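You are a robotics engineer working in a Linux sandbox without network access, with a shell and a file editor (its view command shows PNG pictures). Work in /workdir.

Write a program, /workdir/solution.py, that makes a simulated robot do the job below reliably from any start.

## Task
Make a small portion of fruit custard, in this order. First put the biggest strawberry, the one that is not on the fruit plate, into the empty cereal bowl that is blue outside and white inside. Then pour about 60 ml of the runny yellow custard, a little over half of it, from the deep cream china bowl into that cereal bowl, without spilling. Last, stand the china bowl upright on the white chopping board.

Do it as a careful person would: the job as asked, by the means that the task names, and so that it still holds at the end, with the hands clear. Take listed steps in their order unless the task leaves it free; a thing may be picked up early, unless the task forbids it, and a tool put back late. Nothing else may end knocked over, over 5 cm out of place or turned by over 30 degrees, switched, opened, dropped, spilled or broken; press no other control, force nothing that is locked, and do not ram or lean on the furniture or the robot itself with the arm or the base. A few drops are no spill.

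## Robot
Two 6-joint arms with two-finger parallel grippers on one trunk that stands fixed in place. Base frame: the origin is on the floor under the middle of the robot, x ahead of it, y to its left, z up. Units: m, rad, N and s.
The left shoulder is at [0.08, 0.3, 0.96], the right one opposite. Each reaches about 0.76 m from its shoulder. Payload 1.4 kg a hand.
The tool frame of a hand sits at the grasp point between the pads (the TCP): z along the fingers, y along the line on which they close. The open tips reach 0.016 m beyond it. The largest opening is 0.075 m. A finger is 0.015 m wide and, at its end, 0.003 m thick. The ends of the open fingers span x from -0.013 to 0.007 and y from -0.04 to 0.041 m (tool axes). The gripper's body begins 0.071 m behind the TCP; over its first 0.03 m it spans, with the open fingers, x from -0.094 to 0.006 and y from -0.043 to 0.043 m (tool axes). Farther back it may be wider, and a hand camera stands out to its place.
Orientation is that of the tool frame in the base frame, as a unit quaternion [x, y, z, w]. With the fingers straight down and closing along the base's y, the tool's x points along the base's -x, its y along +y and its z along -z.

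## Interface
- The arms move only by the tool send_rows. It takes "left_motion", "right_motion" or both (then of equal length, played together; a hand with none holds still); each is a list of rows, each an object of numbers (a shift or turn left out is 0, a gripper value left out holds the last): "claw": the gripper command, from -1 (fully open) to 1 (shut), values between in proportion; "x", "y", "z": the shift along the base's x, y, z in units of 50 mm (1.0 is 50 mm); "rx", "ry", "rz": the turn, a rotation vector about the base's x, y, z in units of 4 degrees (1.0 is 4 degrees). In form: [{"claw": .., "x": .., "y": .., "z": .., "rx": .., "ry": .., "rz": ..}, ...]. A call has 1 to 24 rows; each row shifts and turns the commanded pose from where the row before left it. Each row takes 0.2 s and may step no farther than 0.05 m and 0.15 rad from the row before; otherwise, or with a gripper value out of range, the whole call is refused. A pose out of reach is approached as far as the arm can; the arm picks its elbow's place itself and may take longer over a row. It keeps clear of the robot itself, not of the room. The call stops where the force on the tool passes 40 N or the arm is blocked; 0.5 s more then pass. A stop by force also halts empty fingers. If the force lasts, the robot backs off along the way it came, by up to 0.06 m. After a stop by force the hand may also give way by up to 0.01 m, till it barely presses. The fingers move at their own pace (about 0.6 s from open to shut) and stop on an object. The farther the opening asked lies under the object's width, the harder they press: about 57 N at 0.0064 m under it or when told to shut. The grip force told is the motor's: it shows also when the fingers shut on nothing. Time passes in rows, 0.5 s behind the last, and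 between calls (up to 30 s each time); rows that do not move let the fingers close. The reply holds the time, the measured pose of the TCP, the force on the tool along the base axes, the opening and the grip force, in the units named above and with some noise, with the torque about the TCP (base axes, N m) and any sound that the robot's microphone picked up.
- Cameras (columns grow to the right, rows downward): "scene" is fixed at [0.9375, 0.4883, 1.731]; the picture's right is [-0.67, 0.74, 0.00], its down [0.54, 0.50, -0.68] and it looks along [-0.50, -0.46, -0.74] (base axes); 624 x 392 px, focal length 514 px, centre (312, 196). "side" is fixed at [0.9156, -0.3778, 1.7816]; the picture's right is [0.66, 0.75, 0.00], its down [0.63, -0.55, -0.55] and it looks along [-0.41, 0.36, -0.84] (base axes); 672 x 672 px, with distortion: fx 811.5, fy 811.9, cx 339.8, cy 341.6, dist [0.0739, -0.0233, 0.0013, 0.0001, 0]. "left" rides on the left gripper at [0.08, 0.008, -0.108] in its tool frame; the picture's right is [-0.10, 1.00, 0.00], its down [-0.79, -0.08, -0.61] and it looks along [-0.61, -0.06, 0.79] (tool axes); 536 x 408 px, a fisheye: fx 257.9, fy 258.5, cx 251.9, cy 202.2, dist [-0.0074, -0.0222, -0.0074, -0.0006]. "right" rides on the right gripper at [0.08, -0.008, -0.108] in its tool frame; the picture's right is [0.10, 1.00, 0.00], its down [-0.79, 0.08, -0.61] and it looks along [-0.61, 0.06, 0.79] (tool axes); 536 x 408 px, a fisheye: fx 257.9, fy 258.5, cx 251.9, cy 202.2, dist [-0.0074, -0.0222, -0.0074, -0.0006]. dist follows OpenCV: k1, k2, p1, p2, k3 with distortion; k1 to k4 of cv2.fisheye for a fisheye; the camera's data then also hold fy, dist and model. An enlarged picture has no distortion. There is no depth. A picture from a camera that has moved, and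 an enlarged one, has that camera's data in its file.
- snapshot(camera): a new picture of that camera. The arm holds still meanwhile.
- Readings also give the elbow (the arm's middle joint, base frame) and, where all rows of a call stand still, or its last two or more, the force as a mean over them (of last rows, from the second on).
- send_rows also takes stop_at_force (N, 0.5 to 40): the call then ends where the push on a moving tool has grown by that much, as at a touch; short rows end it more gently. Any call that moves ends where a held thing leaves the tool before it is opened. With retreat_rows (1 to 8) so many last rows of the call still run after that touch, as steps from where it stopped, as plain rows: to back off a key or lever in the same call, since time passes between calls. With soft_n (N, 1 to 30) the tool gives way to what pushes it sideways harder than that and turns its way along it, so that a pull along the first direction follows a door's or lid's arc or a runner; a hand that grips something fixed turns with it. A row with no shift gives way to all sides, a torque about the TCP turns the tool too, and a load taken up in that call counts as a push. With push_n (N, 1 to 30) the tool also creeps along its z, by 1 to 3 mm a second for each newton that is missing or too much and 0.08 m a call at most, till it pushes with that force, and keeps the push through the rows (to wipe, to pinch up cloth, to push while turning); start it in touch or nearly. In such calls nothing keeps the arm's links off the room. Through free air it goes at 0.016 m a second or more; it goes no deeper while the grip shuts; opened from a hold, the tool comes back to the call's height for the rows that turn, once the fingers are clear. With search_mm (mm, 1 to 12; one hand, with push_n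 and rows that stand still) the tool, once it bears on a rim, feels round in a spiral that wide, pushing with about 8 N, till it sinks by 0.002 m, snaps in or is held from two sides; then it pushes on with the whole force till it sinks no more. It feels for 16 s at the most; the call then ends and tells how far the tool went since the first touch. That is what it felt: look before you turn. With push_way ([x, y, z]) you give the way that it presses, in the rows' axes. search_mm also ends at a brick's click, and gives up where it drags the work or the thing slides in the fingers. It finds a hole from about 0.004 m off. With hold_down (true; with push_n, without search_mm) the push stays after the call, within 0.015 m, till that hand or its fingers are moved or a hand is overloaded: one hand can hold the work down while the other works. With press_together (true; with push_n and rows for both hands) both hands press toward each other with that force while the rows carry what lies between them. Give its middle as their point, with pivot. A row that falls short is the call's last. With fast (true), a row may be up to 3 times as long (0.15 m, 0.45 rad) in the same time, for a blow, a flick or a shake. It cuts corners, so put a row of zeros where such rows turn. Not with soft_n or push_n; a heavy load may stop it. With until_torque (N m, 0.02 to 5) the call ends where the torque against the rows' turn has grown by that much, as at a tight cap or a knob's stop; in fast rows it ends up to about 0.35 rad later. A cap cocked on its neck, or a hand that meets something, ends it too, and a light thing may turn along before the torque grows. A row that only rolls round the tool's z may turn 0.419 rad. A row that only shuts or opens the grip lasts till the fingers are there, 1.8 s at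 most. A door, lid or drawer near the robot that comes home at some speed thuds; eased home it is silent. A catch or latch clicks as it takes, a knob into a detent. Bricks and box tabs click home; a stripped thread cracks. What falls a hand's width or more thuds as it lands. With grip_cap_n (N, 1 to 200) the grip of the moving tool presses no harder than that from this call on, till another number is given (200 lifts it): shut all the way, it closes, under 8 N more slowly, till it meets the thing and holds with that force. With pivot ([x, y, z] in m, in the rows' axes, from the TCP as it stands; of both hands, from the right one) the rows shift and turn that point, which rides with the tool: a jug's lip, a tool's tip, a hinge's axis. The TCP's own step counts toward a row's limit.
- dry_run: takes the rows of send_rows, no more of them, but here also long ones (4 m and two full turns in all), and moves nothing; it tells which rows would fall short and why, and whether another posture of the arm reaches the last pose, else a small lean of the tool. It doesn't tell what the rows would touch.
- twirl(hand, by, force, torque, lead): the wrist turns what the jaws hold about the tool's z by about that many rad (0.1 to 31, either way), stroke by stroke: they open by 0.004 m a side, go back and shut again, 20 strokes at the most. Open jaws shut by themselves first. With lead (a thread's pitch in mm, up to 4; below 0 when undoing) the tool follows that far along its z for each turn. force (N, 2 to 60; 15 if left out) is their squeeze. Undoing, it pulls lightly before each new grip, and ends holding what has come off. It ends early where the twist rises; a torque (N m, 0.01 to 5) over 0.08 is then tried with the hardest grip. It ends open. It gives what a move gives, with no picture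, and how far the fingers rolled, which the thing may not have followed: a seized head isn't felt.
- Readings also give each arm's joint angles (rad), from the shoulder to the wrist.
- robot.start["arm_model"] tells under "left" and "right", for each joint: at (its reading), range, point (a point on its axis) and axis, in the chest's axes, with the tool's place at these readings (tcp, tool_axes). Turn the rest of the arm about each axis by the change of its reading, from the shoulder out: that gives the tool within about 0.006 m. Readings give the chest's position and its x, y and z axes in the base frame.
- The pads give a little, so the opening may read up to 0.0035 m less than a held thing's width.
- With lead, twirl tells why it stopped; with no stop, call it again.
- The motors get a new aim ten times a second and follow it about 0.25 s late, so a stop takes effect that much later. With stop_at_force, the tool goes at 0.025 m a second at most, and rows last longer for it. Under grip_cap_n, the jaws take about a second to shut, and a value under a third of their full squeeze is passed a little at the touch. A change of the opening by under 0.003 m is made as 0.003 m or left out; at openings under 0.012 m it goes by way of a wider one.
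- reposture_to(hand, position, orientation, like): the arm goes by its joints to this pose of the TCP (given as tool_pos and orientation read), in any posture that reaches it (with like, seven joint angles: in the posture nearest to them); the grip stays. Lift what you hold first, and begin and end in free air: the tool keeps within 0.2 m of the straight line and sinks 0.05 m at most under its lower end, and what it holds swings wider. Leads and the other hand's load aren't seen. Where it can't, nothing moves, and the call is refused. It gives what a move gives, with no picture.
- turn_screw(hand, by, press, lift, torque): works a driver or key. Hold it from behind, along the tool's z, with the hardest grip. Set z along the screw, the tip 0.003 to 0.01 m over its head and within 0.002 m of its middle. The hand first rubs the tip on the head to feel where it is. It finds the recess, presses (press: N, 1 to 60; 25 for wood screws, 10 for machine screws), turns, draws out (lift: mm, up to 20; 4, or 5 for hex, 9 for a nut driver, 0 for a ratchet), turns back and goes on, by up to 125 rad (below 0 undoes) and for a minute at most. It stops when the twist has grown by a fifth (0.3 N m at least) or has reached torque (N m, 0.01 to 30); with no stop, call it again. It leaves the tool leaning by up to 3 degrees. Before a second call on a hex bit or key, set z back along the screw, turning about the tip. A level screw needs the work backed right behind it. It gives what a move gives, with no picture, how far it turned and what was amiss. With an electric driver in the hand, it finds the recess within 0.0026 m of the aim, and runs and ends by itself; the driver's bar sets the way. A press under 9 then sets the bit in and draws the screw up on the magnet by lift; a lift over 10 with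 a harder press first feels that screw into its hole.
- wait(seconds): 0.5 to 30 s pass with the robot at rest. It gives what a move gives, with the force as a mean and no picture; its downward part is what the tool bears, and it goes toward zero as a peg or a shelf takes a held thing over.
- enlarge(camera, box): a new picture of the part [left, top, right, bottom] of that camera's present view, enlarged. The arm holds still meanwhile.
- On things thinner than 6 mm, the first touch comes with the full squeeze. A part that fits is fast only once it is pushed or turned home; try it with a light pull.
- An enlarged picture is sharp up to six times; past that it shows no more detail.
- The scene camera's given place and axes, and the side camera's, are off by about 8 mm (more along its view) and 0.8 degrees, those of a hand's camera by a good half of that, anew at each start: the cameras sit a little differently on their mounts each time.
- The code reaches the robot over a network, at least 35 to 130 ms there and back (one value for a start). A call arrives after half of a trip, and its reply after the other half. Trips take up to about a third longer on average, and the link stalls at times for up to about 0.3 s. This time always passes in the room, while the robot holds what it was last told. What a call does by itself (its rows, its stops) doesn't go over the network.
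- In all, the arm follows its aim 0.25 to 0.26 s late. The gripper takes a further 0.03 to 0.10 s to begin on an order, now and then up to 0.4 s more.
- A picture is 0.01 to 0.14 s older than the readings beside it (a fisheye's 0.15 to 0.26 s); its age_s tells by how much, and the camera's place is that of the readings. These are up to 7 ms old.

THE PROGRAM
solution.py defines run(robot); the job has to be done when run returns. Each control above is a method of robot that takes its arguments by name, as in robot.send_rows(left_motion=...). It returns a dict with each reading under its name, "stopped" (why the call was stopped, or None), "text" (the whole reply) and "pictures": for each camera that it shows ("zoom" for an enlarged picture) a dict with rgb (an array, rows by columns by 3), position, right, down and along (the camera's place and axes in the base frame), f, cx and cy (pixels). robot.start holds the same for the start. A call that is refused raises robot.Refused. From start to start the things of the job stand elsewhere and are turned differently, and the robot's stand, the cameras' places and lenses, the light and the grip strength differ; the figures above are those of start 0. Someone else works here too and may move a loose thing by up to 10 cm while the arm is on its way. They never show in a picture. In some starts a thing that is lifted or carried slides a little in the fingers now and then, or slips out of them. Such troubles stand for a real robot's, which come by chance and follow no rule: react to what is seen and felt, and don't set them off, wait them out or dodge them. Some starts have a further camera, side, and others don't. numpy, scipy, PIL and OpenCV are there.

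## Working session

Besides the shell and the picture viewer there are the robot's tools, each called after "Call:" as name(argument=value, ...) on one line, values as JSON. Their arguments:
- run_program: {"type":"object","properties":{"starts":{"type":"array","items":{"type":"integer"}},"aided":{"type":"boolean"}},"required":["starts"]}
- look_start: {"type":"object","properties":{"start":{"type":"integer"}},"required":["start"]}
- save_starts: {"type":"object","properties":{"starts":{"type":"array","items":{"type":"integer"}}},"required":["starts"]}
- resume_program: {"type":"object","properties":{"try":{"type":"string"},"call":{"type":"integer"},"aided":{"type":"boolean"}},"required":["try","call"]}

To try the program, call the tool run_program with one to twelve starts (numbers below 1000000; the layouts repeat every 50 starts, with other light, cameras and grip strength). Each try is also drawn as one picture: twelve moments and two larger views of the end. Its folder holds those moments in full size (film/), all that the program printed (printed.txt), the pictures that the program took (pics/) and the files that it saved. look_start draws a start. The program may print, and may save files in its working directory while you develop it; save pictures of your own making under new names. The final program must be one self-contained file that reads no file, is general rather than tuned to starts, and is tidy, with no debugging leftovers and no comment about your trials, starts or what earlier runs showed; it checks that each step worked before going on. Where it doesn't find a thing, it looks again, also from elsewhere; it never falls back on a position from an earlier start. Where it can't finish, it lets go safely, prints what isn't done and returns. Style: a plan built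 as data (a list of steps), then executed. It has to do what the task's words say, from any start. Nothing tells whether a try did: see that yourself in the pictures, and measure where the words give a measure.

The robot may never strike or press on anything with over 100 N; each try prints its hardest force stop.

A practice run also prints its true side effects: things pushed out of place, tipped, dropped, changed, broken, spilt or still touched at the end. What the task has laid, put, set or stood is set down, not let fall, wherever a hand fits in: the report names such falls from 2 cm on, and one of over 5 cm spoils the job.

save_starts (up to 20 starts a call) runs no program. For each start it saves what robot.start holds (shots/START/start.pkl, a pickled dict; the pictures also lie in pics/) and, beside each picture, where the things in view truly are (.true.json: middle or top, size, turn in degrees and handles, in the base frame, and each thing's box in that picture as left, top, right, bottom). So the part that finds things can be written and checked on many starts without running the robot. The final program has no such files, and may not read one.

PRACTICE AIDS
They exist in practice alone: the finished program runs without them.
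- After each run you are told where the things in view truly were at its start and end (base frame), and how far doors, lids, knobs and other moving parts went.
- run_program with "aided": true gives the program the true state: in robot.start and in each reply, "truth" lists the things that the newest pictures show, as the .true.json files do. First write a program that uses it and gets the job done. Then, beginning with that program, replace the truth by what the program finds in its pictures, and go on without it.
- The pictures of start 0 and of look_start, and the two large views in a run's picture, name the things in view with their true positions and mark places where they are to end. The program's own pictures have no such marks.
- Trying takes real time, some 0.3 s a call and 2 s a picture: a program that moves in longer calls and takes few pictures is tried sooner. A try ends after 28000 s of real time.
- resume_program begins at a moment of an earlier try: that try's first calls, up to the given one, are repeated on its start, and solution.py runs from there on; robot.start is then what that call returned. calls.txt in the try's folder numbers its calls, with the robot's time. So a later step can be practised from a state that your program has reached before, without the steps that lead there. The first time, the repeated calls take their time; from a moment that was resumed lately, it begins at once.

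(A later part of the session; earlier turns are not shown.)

```bash
cd /workdir; cat > dev/sum.sh <<'EOF'
#!/bin/sh
# sum.sh RUN : short summary of logs
for d in /workdir/runs/$1*; do echo "== $(basename $d)"; grep -E "WIDTH|MOVED|CUSTARD|  X |  ! |touch_down|Traceback|Error|result False" $d/log.txt | grep -v "WIDTH.*0.0[0-9]* -> 0.0[1-4]\|WIDTH.* 0.0[1-4][0-9]* -> 0.00" | sed 's/(calls [0-9-]*)//;s/  */ /g' | cut -c1-${2:-130}; done
EOF
chmod +x dev/sum.sh; dev/sum.sh 016
```

```text
== 016_start11
 20.1 MOVED cereal bowl [-26.0 -13.0 1.0] call 15 send_rows hand [0.6981, -0.0683, 0.9576]
 21.2 MOVED cereal bowl [-5.0 -4.0 -1.0] call 16 send_rows hand [0.6925, -0.0711, 0.9574]
 47.9 MOVED big straw [-1.0 -5.0 0.0] call 37 send_rows hand [0.4589, -0.0029, 0.9208]
 63.6 MOVED big straw [0.0 -2.0 -23.0] call 49 send_rows hand [0.7016, -0.0015, 0.9549]
 108.7 WIDTH call 79 send_rows 0.0065 -> 0.0059 [0.6679, -0.1212, 1.0297]
 118.3 gauge CUSTARD 110.5 POURED 0.0
 129.4 WIDTH call 99 send_rows 0.0059 -> 0.0054 [0.6815, -0.1116, 1.0516]
 131.0 WIDTH call 100 send_rows 0.0054 -> 0.0051 [0.6786, -0.1195, 1.0586]
 138.4 X aim Trouble('the right hand cannot reach over the cereal bowl')
 138.4 X aim Trouble('the right hand cannot reach over the cereal bowl')
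 138.4 X aim Trouble('the right hand cannot reach over the cereal bowl')
 138.4 STEP result False
 152.8 touch_down z-h 16.2 TRUE china [621.0 -218.0 944.0] tilt 2
== 016_start2
 18.0 MOVED cereal bowl [-26.0 -10.0 1.0] call 13 send_rows hand [0.6719, -0.1058, 0.9838]
 19.2 MOVED cereal bowl [-5.0 -2.0 0.0] call 14 send_rows hand [0.6667, -0.1069, 0.9838]
 67.0 MOVED big straw [6.0 -4.0 -2.0] call 51 send_rows hand [0.6961, -0.0255, 0.9543]
 122.8 gauge CUSTARD 110.4 POURED 0.0
 156.6 gauge CUSTARD 55.0 POURED 55.4
 191.8 gauge CUSTARD 46.7 POURED 63.6
 212.8 touch_down z-h -1.3 TRUE china [596.0 137.0 938.0] tilt 1
== 016_start26
 19.6 MOVED cereal bowl [-4.0 -2.0 4.0] call 18 send_rows hand [0.6581, -0.0597, 0.9436]
 21.9 MOVED cereal bowl [-28.0 -17.0 0.0] call 19 send_rows hand [0.6272, -0.0748, 0.9442]
 26.5 MOVED cereal bowl [2.0 2.0 4.0] call 23 send_rows hand [0.6241, -0.0728, 0.9488]
 27.5 MOVED cereal bowl [4.0 4.0 -8.0] call 24 send_rows hand [0.6341, -0.0667, 0.9713]
 69.4 MOVED big straw [0.0 2.0 -18.0] call 57 send_rows hand [0.6745, -0.0034, 0.9373]
 129.2 gauge CUSTARD 109.8 POURED 0.0
 161.3 gauge CUSTARD 63.0 POURED 46.9
 197.6 gauge CUSTARD 49.7 POURED 60.1
 218.4 touch_down z-h -0.2 TRUE china [547.0 177.0 939.0] tilt 2
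 258.8 WIDTH call 218 send_rows 0.0071 -> 0.0044 [0.5303, 0.093, 1.0295]
 259.8 ! call 219 None ['left hand out of reach, approached as far as the arm can: row 2 (row 2: joint 4 at its end (1 is at the s
 271.8 touch_down z-h 3.6 TRUE china [571.0 203.0 940.0] tilt 6
 286.4 ! call 240 None ['left hand out of reach, approached as far as the arm can: row 2 (row 2: joint 4 at its end (1 is at the s
== 016_start5
 33.4 MOVED big straw [8.0 2.0 -5.0] call 23 send_rows hand [0.5992, -0.0835, 0.9467]
 87.0 gauge CUSTARD 110.8 POURED 0.0
 120.5 gauge CUSTARD 59.5 POURED 51.3
 155.1 gauge CUSTARD 47.5 POURED 63.2
 177.8 touch_down z-h 2.3 TRUE china [550.0 168.0 938.0] tilt 2
== 016_start6
 23.3 MOVED big straw [2.0 -5.0 0.0] call 20 send_rows hand [0.4596, 0.0111, 0.9157]
 38.5 MOVED big straw [-22.0 -19.0 -18.0] call 32 send_rows hand [0.6874, -0.0356, 0.9321]
 99.9 gauge CUSTARD 106.9 POURED 0.0
 132.9 gauge CUSTARD 53.8 POURED 53.0
 153.6 WIDTH call 124 send_rows 0.0068 -> 0.0065 [0.6733, -0.1383, 1.0468]
 167.7 gauge CUSTARD 44.1 POURED 62.8
 175.9 STEP result False
 180.3 WIDTH call 151 send_rows 0.0065 -> 0.0061 [0.5184, -0.2992, 1.0326]
 189.0 touch_down z-h 14.8 TRUE china [583.0 -256.0 946.0] tilt 4
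== 016_start7
 37.4 MOVED big straw [-54.0 -16.0 -21.0] call 29 send_rows hand [0.6305, -0.0448, 0.9292]
 38.2 MOVED big straw [0.0 8.0 -2.0] call 30 send_rows hand [0.6307, -0.0444, 0.9338]
 95.8 gauge CUSTARD 107.6 POURED 0.0
 133.0 gauge CUSTARD 56.1 POURED 51.5
 171.4 gauge CUSTARD 45.3 POURED 62.3
 194.2 touch_down z-h 0.0 TRUE china [506.0 164.0 939.0] tilt 3
```

```bash
cd /workdir; ls; wc -l src/*.py
```

```text
dev
pics
runs
shots
solution.py
src
start0
  129 src/a_head.py
  324 src/b_vision.py
  216 src/c_arm.py
  165 src/d_poses.py
  449 src/e_job.py
   92 src/z_debug.py
 1375 total
```

```bash
cd /workdir; cat src/a_head.py src/b_vision.py
```

```text
"""Fruit custard: strawberry into the cereal bowl, 60 ml of custard over it, china bowl onto the board.

The fixed cameras tell roughly where things are. The hand cameras measure each thing against the
hand just before it is touched, and the left one reads the custard's level between short pours.
"""
from collections import namedtuple

import cv2
import numpy as np
from scipy.ndimage import map_coordinates
from scipy.optimize import least_squares
from scipy.spatial.transform import Rotation

UP = np.array([0.0, 0.0, 1.0])
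DEG = np.pi / 180

PORTION_ML = 60.0
FILLING_ML = 110.0
BERRY_RADIUS = 0.0175
BOARD_SIZE = np.array([0.30, 0.20])

# Heights of the counter, the board's top, the strawberry's middle and the two rims.
COUNTER_Z = 0.900
BOARD_Z = COUNTER_Z + 0.012
BERRY_Z = COUNTER_Z + BERRY_RADIUS
CHINA_Z = COUNTER_Z + 0.051
CEREAL_Z = COUNTER_Z + 0.068


class Trouble(Exception):
    """A step did not work; it may be tried again."""


# ---------------------------------------------------------------- geometry

def unit(v):
    v = np.asarray(v, float)
    return v / np.maximum(np.linalg.norm(v, axis=-1, keepdims=True), 1e-12)


def rot(vector):
    return Rotation.from_rotvec(vector).as_matrix()


def rotvec(matrix):
    return Rotation.from_matrix(matrix).as_rotvec()


def angle_between(a, b):
    return np.arctan2(np.linalg.norm(np.cross(a, b), axis=-1), np.sum(a * b, axis=-1))


def turn_onto(a, b):
    """The shortest turn that takes direction a onto direction b."""
    return rot(unit(np.cross(a, b)) * angle_between(a, b))


def heading(angle):
    angle = np.asarray(angle, float)
    return np.stack([np.cos(angle), np.sin(angle), np.zeros_like(angle)], axis=-1)


def circle(count):
    return heading(np.arange(count) * 2 * np.pi / count)


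def flat_distance(a, b):
    return np.linalg.norm((np.asarray(a) - b)[..., :2], axis=-1)


def at_height(point, z):
    return np.array([point[0], point[1], z])


def grid(*axes):
    """All combinations of the given values, one array per axis."""
    return [a.ravel() for a in np.meshgrid(*axes, indexing="ij")]


class BowlShape:
    """A round bowl. Profiles are (radius, height) in mm from the middle of the rim, top down."""

    def __init__(self, outside, inside):
        self.outside = np.array(outside) / 1000
        self.inside = np.array(inside) / 1000
        self.radius = self.outside[:, 0].max()
        self.height = -self.outside[-1, 1]
        self.floor = self.inside[-1, 1]
        self.levels = np.arange(self.floor, self.inside[0, 1], 0.0001)
        self.volumes = np.cumsum(np.pi * self.inner_radius(self.levels) ** 2) * 0.0001 * 1e6
        self.skin = np.concatenate([circle(72) * r + UP * z for r, z in self.outside])
        outline = np.concatenate([[[0, self.floor]], self.inside[::-1], self.outside])
        start, run = outline[:-1], np.diff(outline, axis=0)
        offset = np.column_stack(grid(np.arange(120), np.arange(-80, 40)))[:, None] / 1000 - start
        share = np.clip(np.sum(offset * run, axis=-1) / np.sum(run * run, axis=-1), 0, 1)
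        self.gaps = np.linalg.norm(offset - share[..., None] * run, axis=-1).min(axis=-1).reshape(120, 120)

    def inner_radius(self, level):
        return np.interp(level, self.inside[::-1, 1], self.inside[::-1, 0])

    def millilitres(self, level, tilt):
        """What the bowl holds, tilted, up to a level that is measured from the middle of its rim."""
        radii = self.inner_radius(self.levels)
        wet = np.clip((level - self.levels * np.cos(tilt)) / (radii * np.sin(tilt) + 1e-6), -1, 1)
        return np.sum(radii ** 2 * (np.arccos(-wet) + wet * np.sqrt(1 - wet ** 2))) * 0.0001 * 1e6

    def level_of(self, millilitres):
        return float(np.interp(millilitres, self.volumes, self.levels))

    def gap(self, points):
        """Distance from the wall (true up to 4 cm) of points that are given from the middle of the rim."""
        cells = [1000 * np.hypot(points[..., 0], points[..., 1]), 1000 * points[..., 2] + 80]
        return map_coordinates(self.gaps, cells, order=1, mode="nearest")


CHINA = BowlShape(
    outside=[(53.4, 0), (54.8, -1.3), (54.3, -5), (53.2, -10), (52, -15), (50.3, -20), (48.3, -25),
             (46, -30), (43.2, -35), (39.6, -40), (34.5, -45), (27, -51)],
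    inside=[(51.5, -1), (49.5, -10), (47.5, -16), (45.2, -21.4), (43.6, -25), (41.1, -30), (38, -35),
            (33.5, -40), (25, -44.5)])
CEREAL = BowlShape(
    outside=[(73.8, 0), (75, -2), (72.5, -15), (66, -30), (56, -45), (37, -61), (36, -68)],
    inside=[(72, -1), (69, -15), (62.5, -30), (53.5, -43.7), (48.6, -48.5), (43.8, -52.6), (38.5, -57),
            (33, -61.2)])
BERRY_LUMP = BowlShape(outside=[(10, 20), (21, 8), (21, -17)], inside=[(9, 19), (1, 18)])

# A thing as seen. For a bowl: the middle of its rim and its axis. For the board: the middle of its top
# and the way of its long side. support tells how well the picture bears it out.
Seen = namedtuple("Seen", "place axis support")

# ---------------------------------------------------------------- pictures

class View:
    """A picture with its camera and the colour measures that the finders use."""

    def __init__(self, picture):
        self.position = np.array(picture["position"], float)
        axes = np.column_stack([picture["right"], picture["down"], picture["along"]])
        self.axes = Rotation.from_matrix(axes).as_matrix()
        self.focal = np.array([picture["f"], picture.get("fy", picture["f"])])
        self.centre = np.array([picture["cx"], picture["cy"]]) - 0.5
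        self.model, self.dist = picture.get("model"), picture.get("dist")
        self.size = np.array(picture["rgb"].shape[1::-1])
        rgb = cv2.GaussianBlur(picture["rgb"].astype(np.float32), (0, 0), 0.8)
        red, green, blue = np.moveaxis(rgb, -1, 0)
        self.log = np.log(rgb + 10)
        self.light = np.log(red + 10)
        self.yellow = (np.minimum(red, green) - blue) / ((red + green) / 2 + 10)
        self.red = (red - np.maximum(green, blue)) / (red + 10)
        self.blue = (blue - np.maximum(red, 0.7 * green)) / (blue + 10)

    def turn_about(self, point, turn):
        self.position = point + turn @ (self.position - point)
        self.axes = turn @ self.axes

    def project(self, points):
        local = (np.asarray(points, float) - self.position) @ self.axes
        across, ahead = local[..., :2], local[..., 2:]
        k = self.dist
        if self.model == "fisheye":
            angle = np.arctan2(np.linalg.norm(across, axis=-1, keepdims=True), ahead)
            s = np.minimum(angle ** 2, 1.7)
            plane = unit(across) * angle * (1 + s * (k[0] + s * (k[1] + s * (k[2] + s * k[3]))))
            plane = np.where(angle > 1.1, 10.0, plane)
        else:
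            plane = across / np.maximum(ahead, 1e-3)
            if self.model:
                s = np.minimum(np.sum(plane ** 2, axis=-1, keepdims=True), 1)
                plane = plane * (1 + s * (k[0] + s * (k[1] + s * k[4])))
        return plane * self.focal + self.centre

    def shows(self, points, margin=2):
        pixels = self.project(points)
        return np.all((pixels >= margin) & (pixels < self.size - margin), axis=-1)

    @staticmethod
    def read(channel, pixels):
        """The channel at an array of pixels; not a number outside the picture."""
        table = np.clip(pixels.reshape(-1, pixels.shape[-2], 2), -99, 9999).astype(np.float32)
        values = cv2.remap(channel, table[..., 0], table[..., 1], cv2.INTER_LINEAR,
                           borderMode=cv2.BORDER_CONSTANT, borderValue=(np.nan,) * 4)
        return values.reshape(pixels.shape[:-1] + channel.shape[2:])


CELL = 0.004
WORK_AREA = np.stack(np.meshgrid(np.arange(0.20, 0.92, CELL), np.arange(-0.70, 0.70, CELL), [0.0],
                                 indexing="ij"), axis=-1)[:, :, 0]
SHOULDERS = np.array([[0.08, 0.3, 0.96], [0.08, -0.3, 0.96]])
FROM_SHOULDER = np.min([flat_distance(WORK_AREA, s) for s in SHOULDERS], axis=0)


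def masked_mean(values, kernel, least=0.5):
    """Mean of a top-down map under a kernel; not a number where too little of it is in view."""
    kernel = kernel.astype(np.float32) / kernel.sum()
    seen = np.isfinite(values).astype(np.float32)
    total, share = (cv2.filter2D(m, -1, kernel, borderType=cv2.BORDER_CONSTANT)
                    for m in (np.nan_to_num(values), seen))
    return np.where(share > least, total / np.maximum(share, 1e-3), np.nan)


def ring_mean(values, inner, outer):
    steps = np.arange(-int(outer / CELL) - 1, int(outer / CELL) + 2) * CELL
    distance = np.hypot(*np.meshgrid(steps, steps))
    return masked_mean(values, (distance >= inner) & (distance <= outer))


def best_spots(view, score_at, height, allowed, count):
    """The best-scoring separate places on a top-down map of the picture at that height."""
    scores = score_at(view.project(WORK_AREA + UP * height))
    scores = np.where(allowed & np.isfinite(scores), scores, 0)
    spots = []
    while len(spots) < count and scores.max() > 0:
        spots.append(WORK_AREA[np.unravel_index(scores.argmax(), scores.shape)] + UP * height)
        scores[flat_distance(WORK_AREA, spots[-1]) < 0.05] = 0
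    return spots


def find_edges(view, channel, points, next_points, middle, reach):
    """For points on an outline: the nearest strong edge in the picture, its normal and its strength."""
    pixels = view.project(points)
    along = unit(view.project(next_points) - pixels)
    normals = np.column_stack([along[:, 1], -along[:, 0]])
    normals *= np.sign(np.sum((pixels - view.project(middle)) * normals, axis=1, keepdims=True))
    steps = np.arange(-np.ceil(reach) - 1, np.ceil(reach) + 1.1, 0.5)
    profile = view.read(channel, pixels[:, None] + steps[:, None] * normals[:, None])
    drop = np.nan_to_num(profile[:, :-4] - profile[:, 4:])
    if drop.ndim == 3:
        drop = np.linalg.norm(drop * [0.7, 0.7, 0.4], axis=-1)
    steps = steps[2:-2]
    peak = np.clip((drop * np.exp(-0.5 * (steps / steps[-1]) ** 2)).argmax(axis=1), 1, len(steps) - 2)
    before, top, after = (drop[np.arange(len(drop)), peak + k] for k in (-1, 0, 1))
    shift = steps[peak] + 0.25 * np.clip((before - after) / np.minimum(before - 2 * top + after, -1e-6), -2, 2)
    return pixels + shift[:, None] * normals, normals, top


def fit_outline(view, shape, outlines, start, reaches, tilt_doubt):
    """Move a bowl's model until its outlines lie on edges in the picture.

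    outlines(eye) gives (channel, points, next points) in the bowl's frame for a camera at eye.
    """
    upright = turn_onto(UP, start.axis)
    x = np.concatenate([start.place, [0, 0]])

    def frame(x):
        return upright @ rot([x[3], x[4], 0])

    for reach in reaches:
        rim, axes = x[:3], frame(x)
        scale = np.ptp(view.project(rim + circle(16) * shape.radius @ axes.T), axis=0).max() / (2 * shape.radius)
        if not view.shows(rim, -50) or scale > 1e4:
            return Seen(start.place, start.axis, 0.0)
        parts = [(points, *find_edges(view, channel, rim + points @ axes.T, rim + onward @ axes.T,
                                      rim + points.mean(axis=0) @ axes.T, max(reach * scale, 2.5)))
                 for channel, points, onward in outlines((view.position - rim) @ axes) if len(points) > 5]
        model, found, normals, strength = (np.concatenate(column) for column in zip(*parts))
        weight = np.clip(strength / 0.15, 0, 1)

        def misses(x):
            return np.sum((view.project(x[:3] + model @ frame(x).T) - found) * normals, axis=1)

        softness = max(0.6, reach * scale / 6)
        x = least_squares(
            lambda x: np.concatenate([softness * np.arctan(misses(x) / softness) * weight, x[3:] / tilt_doubt]),
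            x, x_scale=[0.01, 0.01, 0.01, 0.1, 0.1], max_nfev=20).x
    confirmed = (np.abs(misses(x)) < max(1.0, 0.0007 * scale)) & (strength > 0.05)
    return Seen(x[:3], frame(x)[:, 2], confirmed.mean())


def rim_crossing(eye, points):
    """How far from a bowl's axis the lines of sight to points pass the plane of its rim."""
    return np.linalg.norm(points[..., :2] + (eye - points)[..., :2]
                          * (-points[..., 2:] / (eye[2] - points[..., 2:])), axis=-1)


def fit_cereal(view, start, reaches=(0.016, 0.010, 0.005, 0.003, 0.002)):
    rim = circle(120) * CEREAL.outside[0, 0] - UP * 0.0004
    return fit_outline(view, CEREAL, lambda eye: [(view.light, rim, np.roll(rim, -1, axis=0))],
                       start, reaches, tilt_doubt=0.15)


def fit_china(view, start, millilitres):
    """Fit the china bowl by its silhouette and by the part of its rim that has custard behind it."""
    level = CHINA.level_of(millilitres)
    lip = circle(120) * CHINA.inside[0, 0] + UP * CHINA.inside[0, 1]

    def outlines(eye):
        sight = (CHINA.skin - eye) @ turn_onto(UP, unit(-eye))
        flat = sight[:, :2] / sight[:, 2:]
        hull = cv2.convexHull(flat.astype(np.float32), returnPoints=False)[:, 0]
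        hull = np.append(hull, hull[0])
        length = np.concatenate([[0], np.cumsum(np.linalg.norm(np.diff(flat[hull], axis=0), axis=1))])
        marks = np.linspace(0, length[-1], 120, endpoint=False)
        points, onward = (np.column_stack([np.interp(m, length, c) for c in CHINA.skin[hull].T])
                          for m in (marks, marks + length[-1] / 500))
        behind = lip + (lip - eye) * (level - lip[0, 2]) / min(lip[0, 2] - eye[2], -1e-4)
        edged = flat_distance(behind, 0) < CHINA.inner_radius(level) - 0.005
        return [(view.log, points, onward), (view.yellow, lip[edged], np.roll(lip, -1, axis=0)[edged])]

    return fit_outline(view, CHINA, outlines, start, (0.010, 0.007, 0.004, 0.002, 0.0015), tilt_doubt=0.1)


def custard_in(view, shape, bowl, up):
    """Millilitres under the level line at which a bowl's inner wall turns yellow; None without such a line."""
    axes = turn_onto(UP, bowl.axis)
    wall = circle(120) * shape.inner_radius(shape.levels)[:, None, None] + UP * shape.levels[:, None, None]
    in_sight = rim_crossing((view.position - bowl.place) @ axes, wall) < shape.inside[0, 0] - 0.003
    yellow = np.where(in_sight, view.read(view.yellow, view.project(bowl.place + wall @ axes.T)), np.nan)
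    height = wall @ (up @ axes)
    step = np.clip(yellow[:-12] - yellow[12:], -0.3, 0.3)
    usable = np.isfinite(step) & (height[12:] - height[:-12] > 0.0005)
    borders = np.arange(-0.07, 0, 0.0002)
    total, count = (np.histogram(height[6:-6][usable], borders, weights=w)[0] for w in (step[usable], None))
    line = total / np.maximum(count, 50)
    if line.max() < 0.04:
        return None
    weight = np.maximum(line - 0.6 * line.max(), 0) * (np.abs(np.arange(len(line)) - line.argmax()) <= 6)
    return shape.millilitres(np.average(borders[1:] - 0.0001, weights=weight), angle_between(bowl.axis, up))


def search_area(near, limit):
    return FROM_SHOULDER < limit if near is None else flat_distance(WORK_AREA, near) < 0.15


def upright_bowls(view, score, fit, height, sunk, near):
    """Bowls fitted at the best-scoring spots and at the place expected; the score looks at what lies sunk under the rim."""
    starts = [spot + UP * sunk for z in height - sunk + np.array([-0.015, 0, 0.015])
              for spot in best_spots(view, score, z, search_area(near, 0.82), 2)]
    bowls = [fit(Seen(start, UP, 0)) for start in starts + ([] if near is None else [near])]
    return [bowl for bowl in sorted(bowls, key=lambda bowl: -bowl.support)
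            if bowl.support > 0.55 and angle_between(bowl.axis, UP) < 20 * DEG and abs(bowl.place[2] - height) < 0.08]


def find_cereal(view, near=None):
    """The bowl that is white inside and blue outside."""
    def score(pixels):
        light, blue = view.read(view.light, pixels), np.clip(view.read(view.blue, pixels) - 0.1, 0, 0.3)
        paler = np.minimum(ring_mean(light, 0.058, 0.071), ring_mean(light, 0, 0.058) + 0.3)
        bluer = ring_mean(blue, 0.075, 0.092) - 2 * ring_mean(blue, 0, 0.072)
        return paler - ring_mean(light, 0.078, 0.092) + 12 * bluer

    def blue_outside(bowl):
        points = bowl.place + CEREAL.skin
        in_sight = (rim_crossing(view.position - bowl.place, CEREAL.skin) > CEREAL.radius + 0.002) & view.shows(points)
        blue = view.read(view.blue, view.project(points))[in_sight]
        return np.mean(blue > 0.15) > 0.25 if len(blue) > 20 else bowl.support > 0.7

    bowls = upright_bowls(view, score, lambda start: fit_cereal(view, start), CEREAL_Z, 0, near)
    return next(filter(blue_outside, bowls), None)


def find_china(view, near=None, millilitres=FILLING_ML):
    """The cream bowl with custard in it. Where it is expected, the custard may be hidden or glare."""
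    def score(pixels):
        yellow = np.clip(view.read(view.yellow, pixels), 0, 0.6)
        pool = sum(ring_mean(yellow, 0, radius) for radius in (0.02, 0.032, 0.044)) / 3
        return pool - 0.5 * np.maximum(ring_mean(yellow, 0.060, 0.076), 0.2)

    def is_china(bowl):
        pool = bowl.place + circle(40) * np.linspace(0, 0.04, 9)[:, None, None]
        return (np.mean(view.read(view.yellow, view.project(pool)) > 0.3) > 0.12
                or near is not None and np.linalg.norm(bowl.place - near) < 0.035 and bowl.support > 0.65)

    bowls = upright_bowls(view, score, lambda start: fit_china(view, start, millilitres),
                          CHINA_Z if near is None else near[2], -CHINA.level_of(millilitres) / 2, near)
    return next(filter(is_china, bowls), None)


def berry_in(view, cereal):
    inside = cereal.place + circle(40) * np.linspace(0.005, 0.045, 9)[:, None, None] + UP * (CEREAL.floor + 0.025)
    return np.mean(view.read(view.red, view.project(inside)) > 0.35) > 0.03


def red_blob(view, spot):
    """Direction and apparent radius (rad) of the red patch that the camera sees at spot."""
    sight = spot - view.position
    steps = np.linspace(-1, 1, 121) * 2.6 * BERRY_RADIUS / np.linalg.norm(sight)
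    frame = turn_onto(UP, unit(sight))
    rays = np.stack(np.meshgrid(steps, steps, [1.0]), axis=-1)[:, :, 0] @ frame.T
    red = np.nan_to_num(view.read(view.red, view.project(view.position + rays)))
    mask = (red > 0.62 * np.percentile(red[45:76, 45:76], 85)) & (red > 0.25)
    mask = cv2.morphologyEx(mask.astype(np.uint8), cv2.MORPH_OPEN, np.ones((5, 5), np.uint8))
    contours = cv2.findContours(mask, cv2.RETR_EXTERNAL, cv2.CHAIN_APPROX_NONE)[0]
    if not contours:
        return None
    moments = cv2.moments(cv2.convexHull(max(contours, key=cv2.contourArea)))
    x, y = (np.interp(moments[m] / moments["m00"], np.arange(121), steps) for m in ("m10", "m01"))
    return unit(frame @ [x, y, 1]), np.sqrt(moments["m00"] / np.pi) * (steps[1] - steps[0])


def find_berry(view, near=None):
    """The strawberry that lies by itself on the counter; its distance follows from its height and size."""
    def score(pixels):
        red = np.clip((view.read(view.red, pixels) - 0.3) / 0.2, 0, 1)
        return ring_mean(red, 0, 0.016) - 4 * ring_mean(red, 0.040, 0.075) - 0.3

    for spot in best_spots(view, score, BERRY_Z, search_area(near, 0.70), 3):
        blob = red_blob(view, spot)
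        if blob is None:
            continue
        ray, radius = blob
        by_size, by_height = BERRY_RADIUS / np.sin(radius), (BERRY_Z - view.position[2]) / ray[2]
        if 0.7 < by_size / by_height < 1.4:
            weights = [(0.04 * by_size) ** -2, (0.005 / ray[2]) ** -2]
            return Seen(view.position + ray * np.average([by_size, by_height], weights=weights), UP, 1.0)
    return None


def find_board(view, near=None):
    """The chopping board: an even, pale rectangle of its size with darker surroundings."""
    light = view.read(view.log[..., 1].copy(), view.project(WORK_AREA + UP * BOARD_Z))
    filled = np.nan_to_num(light)
    rough = np.minimum(np.abs(light - cv2.medianBlur(filled, 5)), 0.06)
    tinted = np.abs(view.read(view.yellow, view.project(WORK_AREA + UP * BOARD_Z)))
    pale = np.clip(light - np.nanpercentile(light, 50) - 0.2, -0.3, 0.5) - 8 * rough - np.maximum(tinted - 0.15, 0)
    pale = np.nan_to_num(np.where(np.isfinite(light), pale, 0)).astype(np.float32)
    steps = np.arange(-52, 53) * CELL
    x, y = np.meshgrid(steps, steps, indexing="ij")
    allowed = search_area(near, 0.72)
    best = None
    for yaw in np.arange(0, 180, 3) * DEG:
        beyond = np.maximum(np.abs(x * np.cos(yaw) + y * np.sin(yaw)) - BOARD_SIZE[0] / 2,
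                            np.abs(y * np.cos(yaw) - x * np.sin(yaw)) - BOARD_SIZE[1] / 2)
        inside, border, around = beyond < 0, (beyond < 0) & (beyond > -0.015), (beyond >= 0) & (beyond < 0.015)
        kernel = inside / inside.sum() + border / border.sum() - around / around.sum()
        score = cv2.filter2D(pale, -1, kernel.astype(np.float32), borderType=cv2.BORDER_CONSTANT) * allowed
        if best is None or score.max() > best.support:
            middle = WORK_AREA[np.unravel_index(score.argmax(), score.shape)] + UP * BOARD_Z
            best = Seen(middle, heading(yaw), score.max())
    return best if best.support > 0.3 else None


def fingertip_pixel(view, guess, outward, slant):
    """The tip of a dark finger that rises from the picture's lower edge, searched around guess."""
    pixels = np.stack(np.meshgrid(*[np.arange(-25, 25.1, 0.5)] * 2), axis=-1) + guess
    share = np.linspace(0, 1, 8)[:, None]
    edges = [(np.zeros((4, 2)), [0, -1]),
             ([-3 * outward, 4] + share * [30 * slant, 30], [-outward, 0]),
             ([2 * outward, 1] + share * [18 * outward + 26 * slant, 25], [0.8 * outward, -0.6])]
    light = view.log.mean(axis=-1)
    contrast = sum(np.clip(view.read(light, pixels + point + 2 * np.array(normal))
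                           - view.read(light, pixels + point - 2 * np.array(normal)), -1, 0.5)
                   for points, normal in edges for point in points)
    return pixels[np.unravel_index(np.nanargmax(contrast), contrast.shape)]


def camera_offset(view, position, axes):
    """How far a hand camera sits from its stated place (tool axes), told by the open fingertips."""
    tips = position + np.array([[0.0064, -0.039, 0.0153], [0.0064, 0.039, 0.0153]]) @ axes.T
    slant = -axes[:, 0] @ view.axes[:, 0]
    seen = [fingertip_pixel(view, guess, outward, slant) for guess, outward in zip(view.project(tips), (-1, 1))]
    fit = least_squares(lambda shift: np.append(view.project(tips - axes @ shift) - seen, shift / 0.005),
                        np.zeros(3), x_scale=0.001)
    return fit.x if np.abs(fit.fun).max() < 3.5 else np.zeros(3)
```

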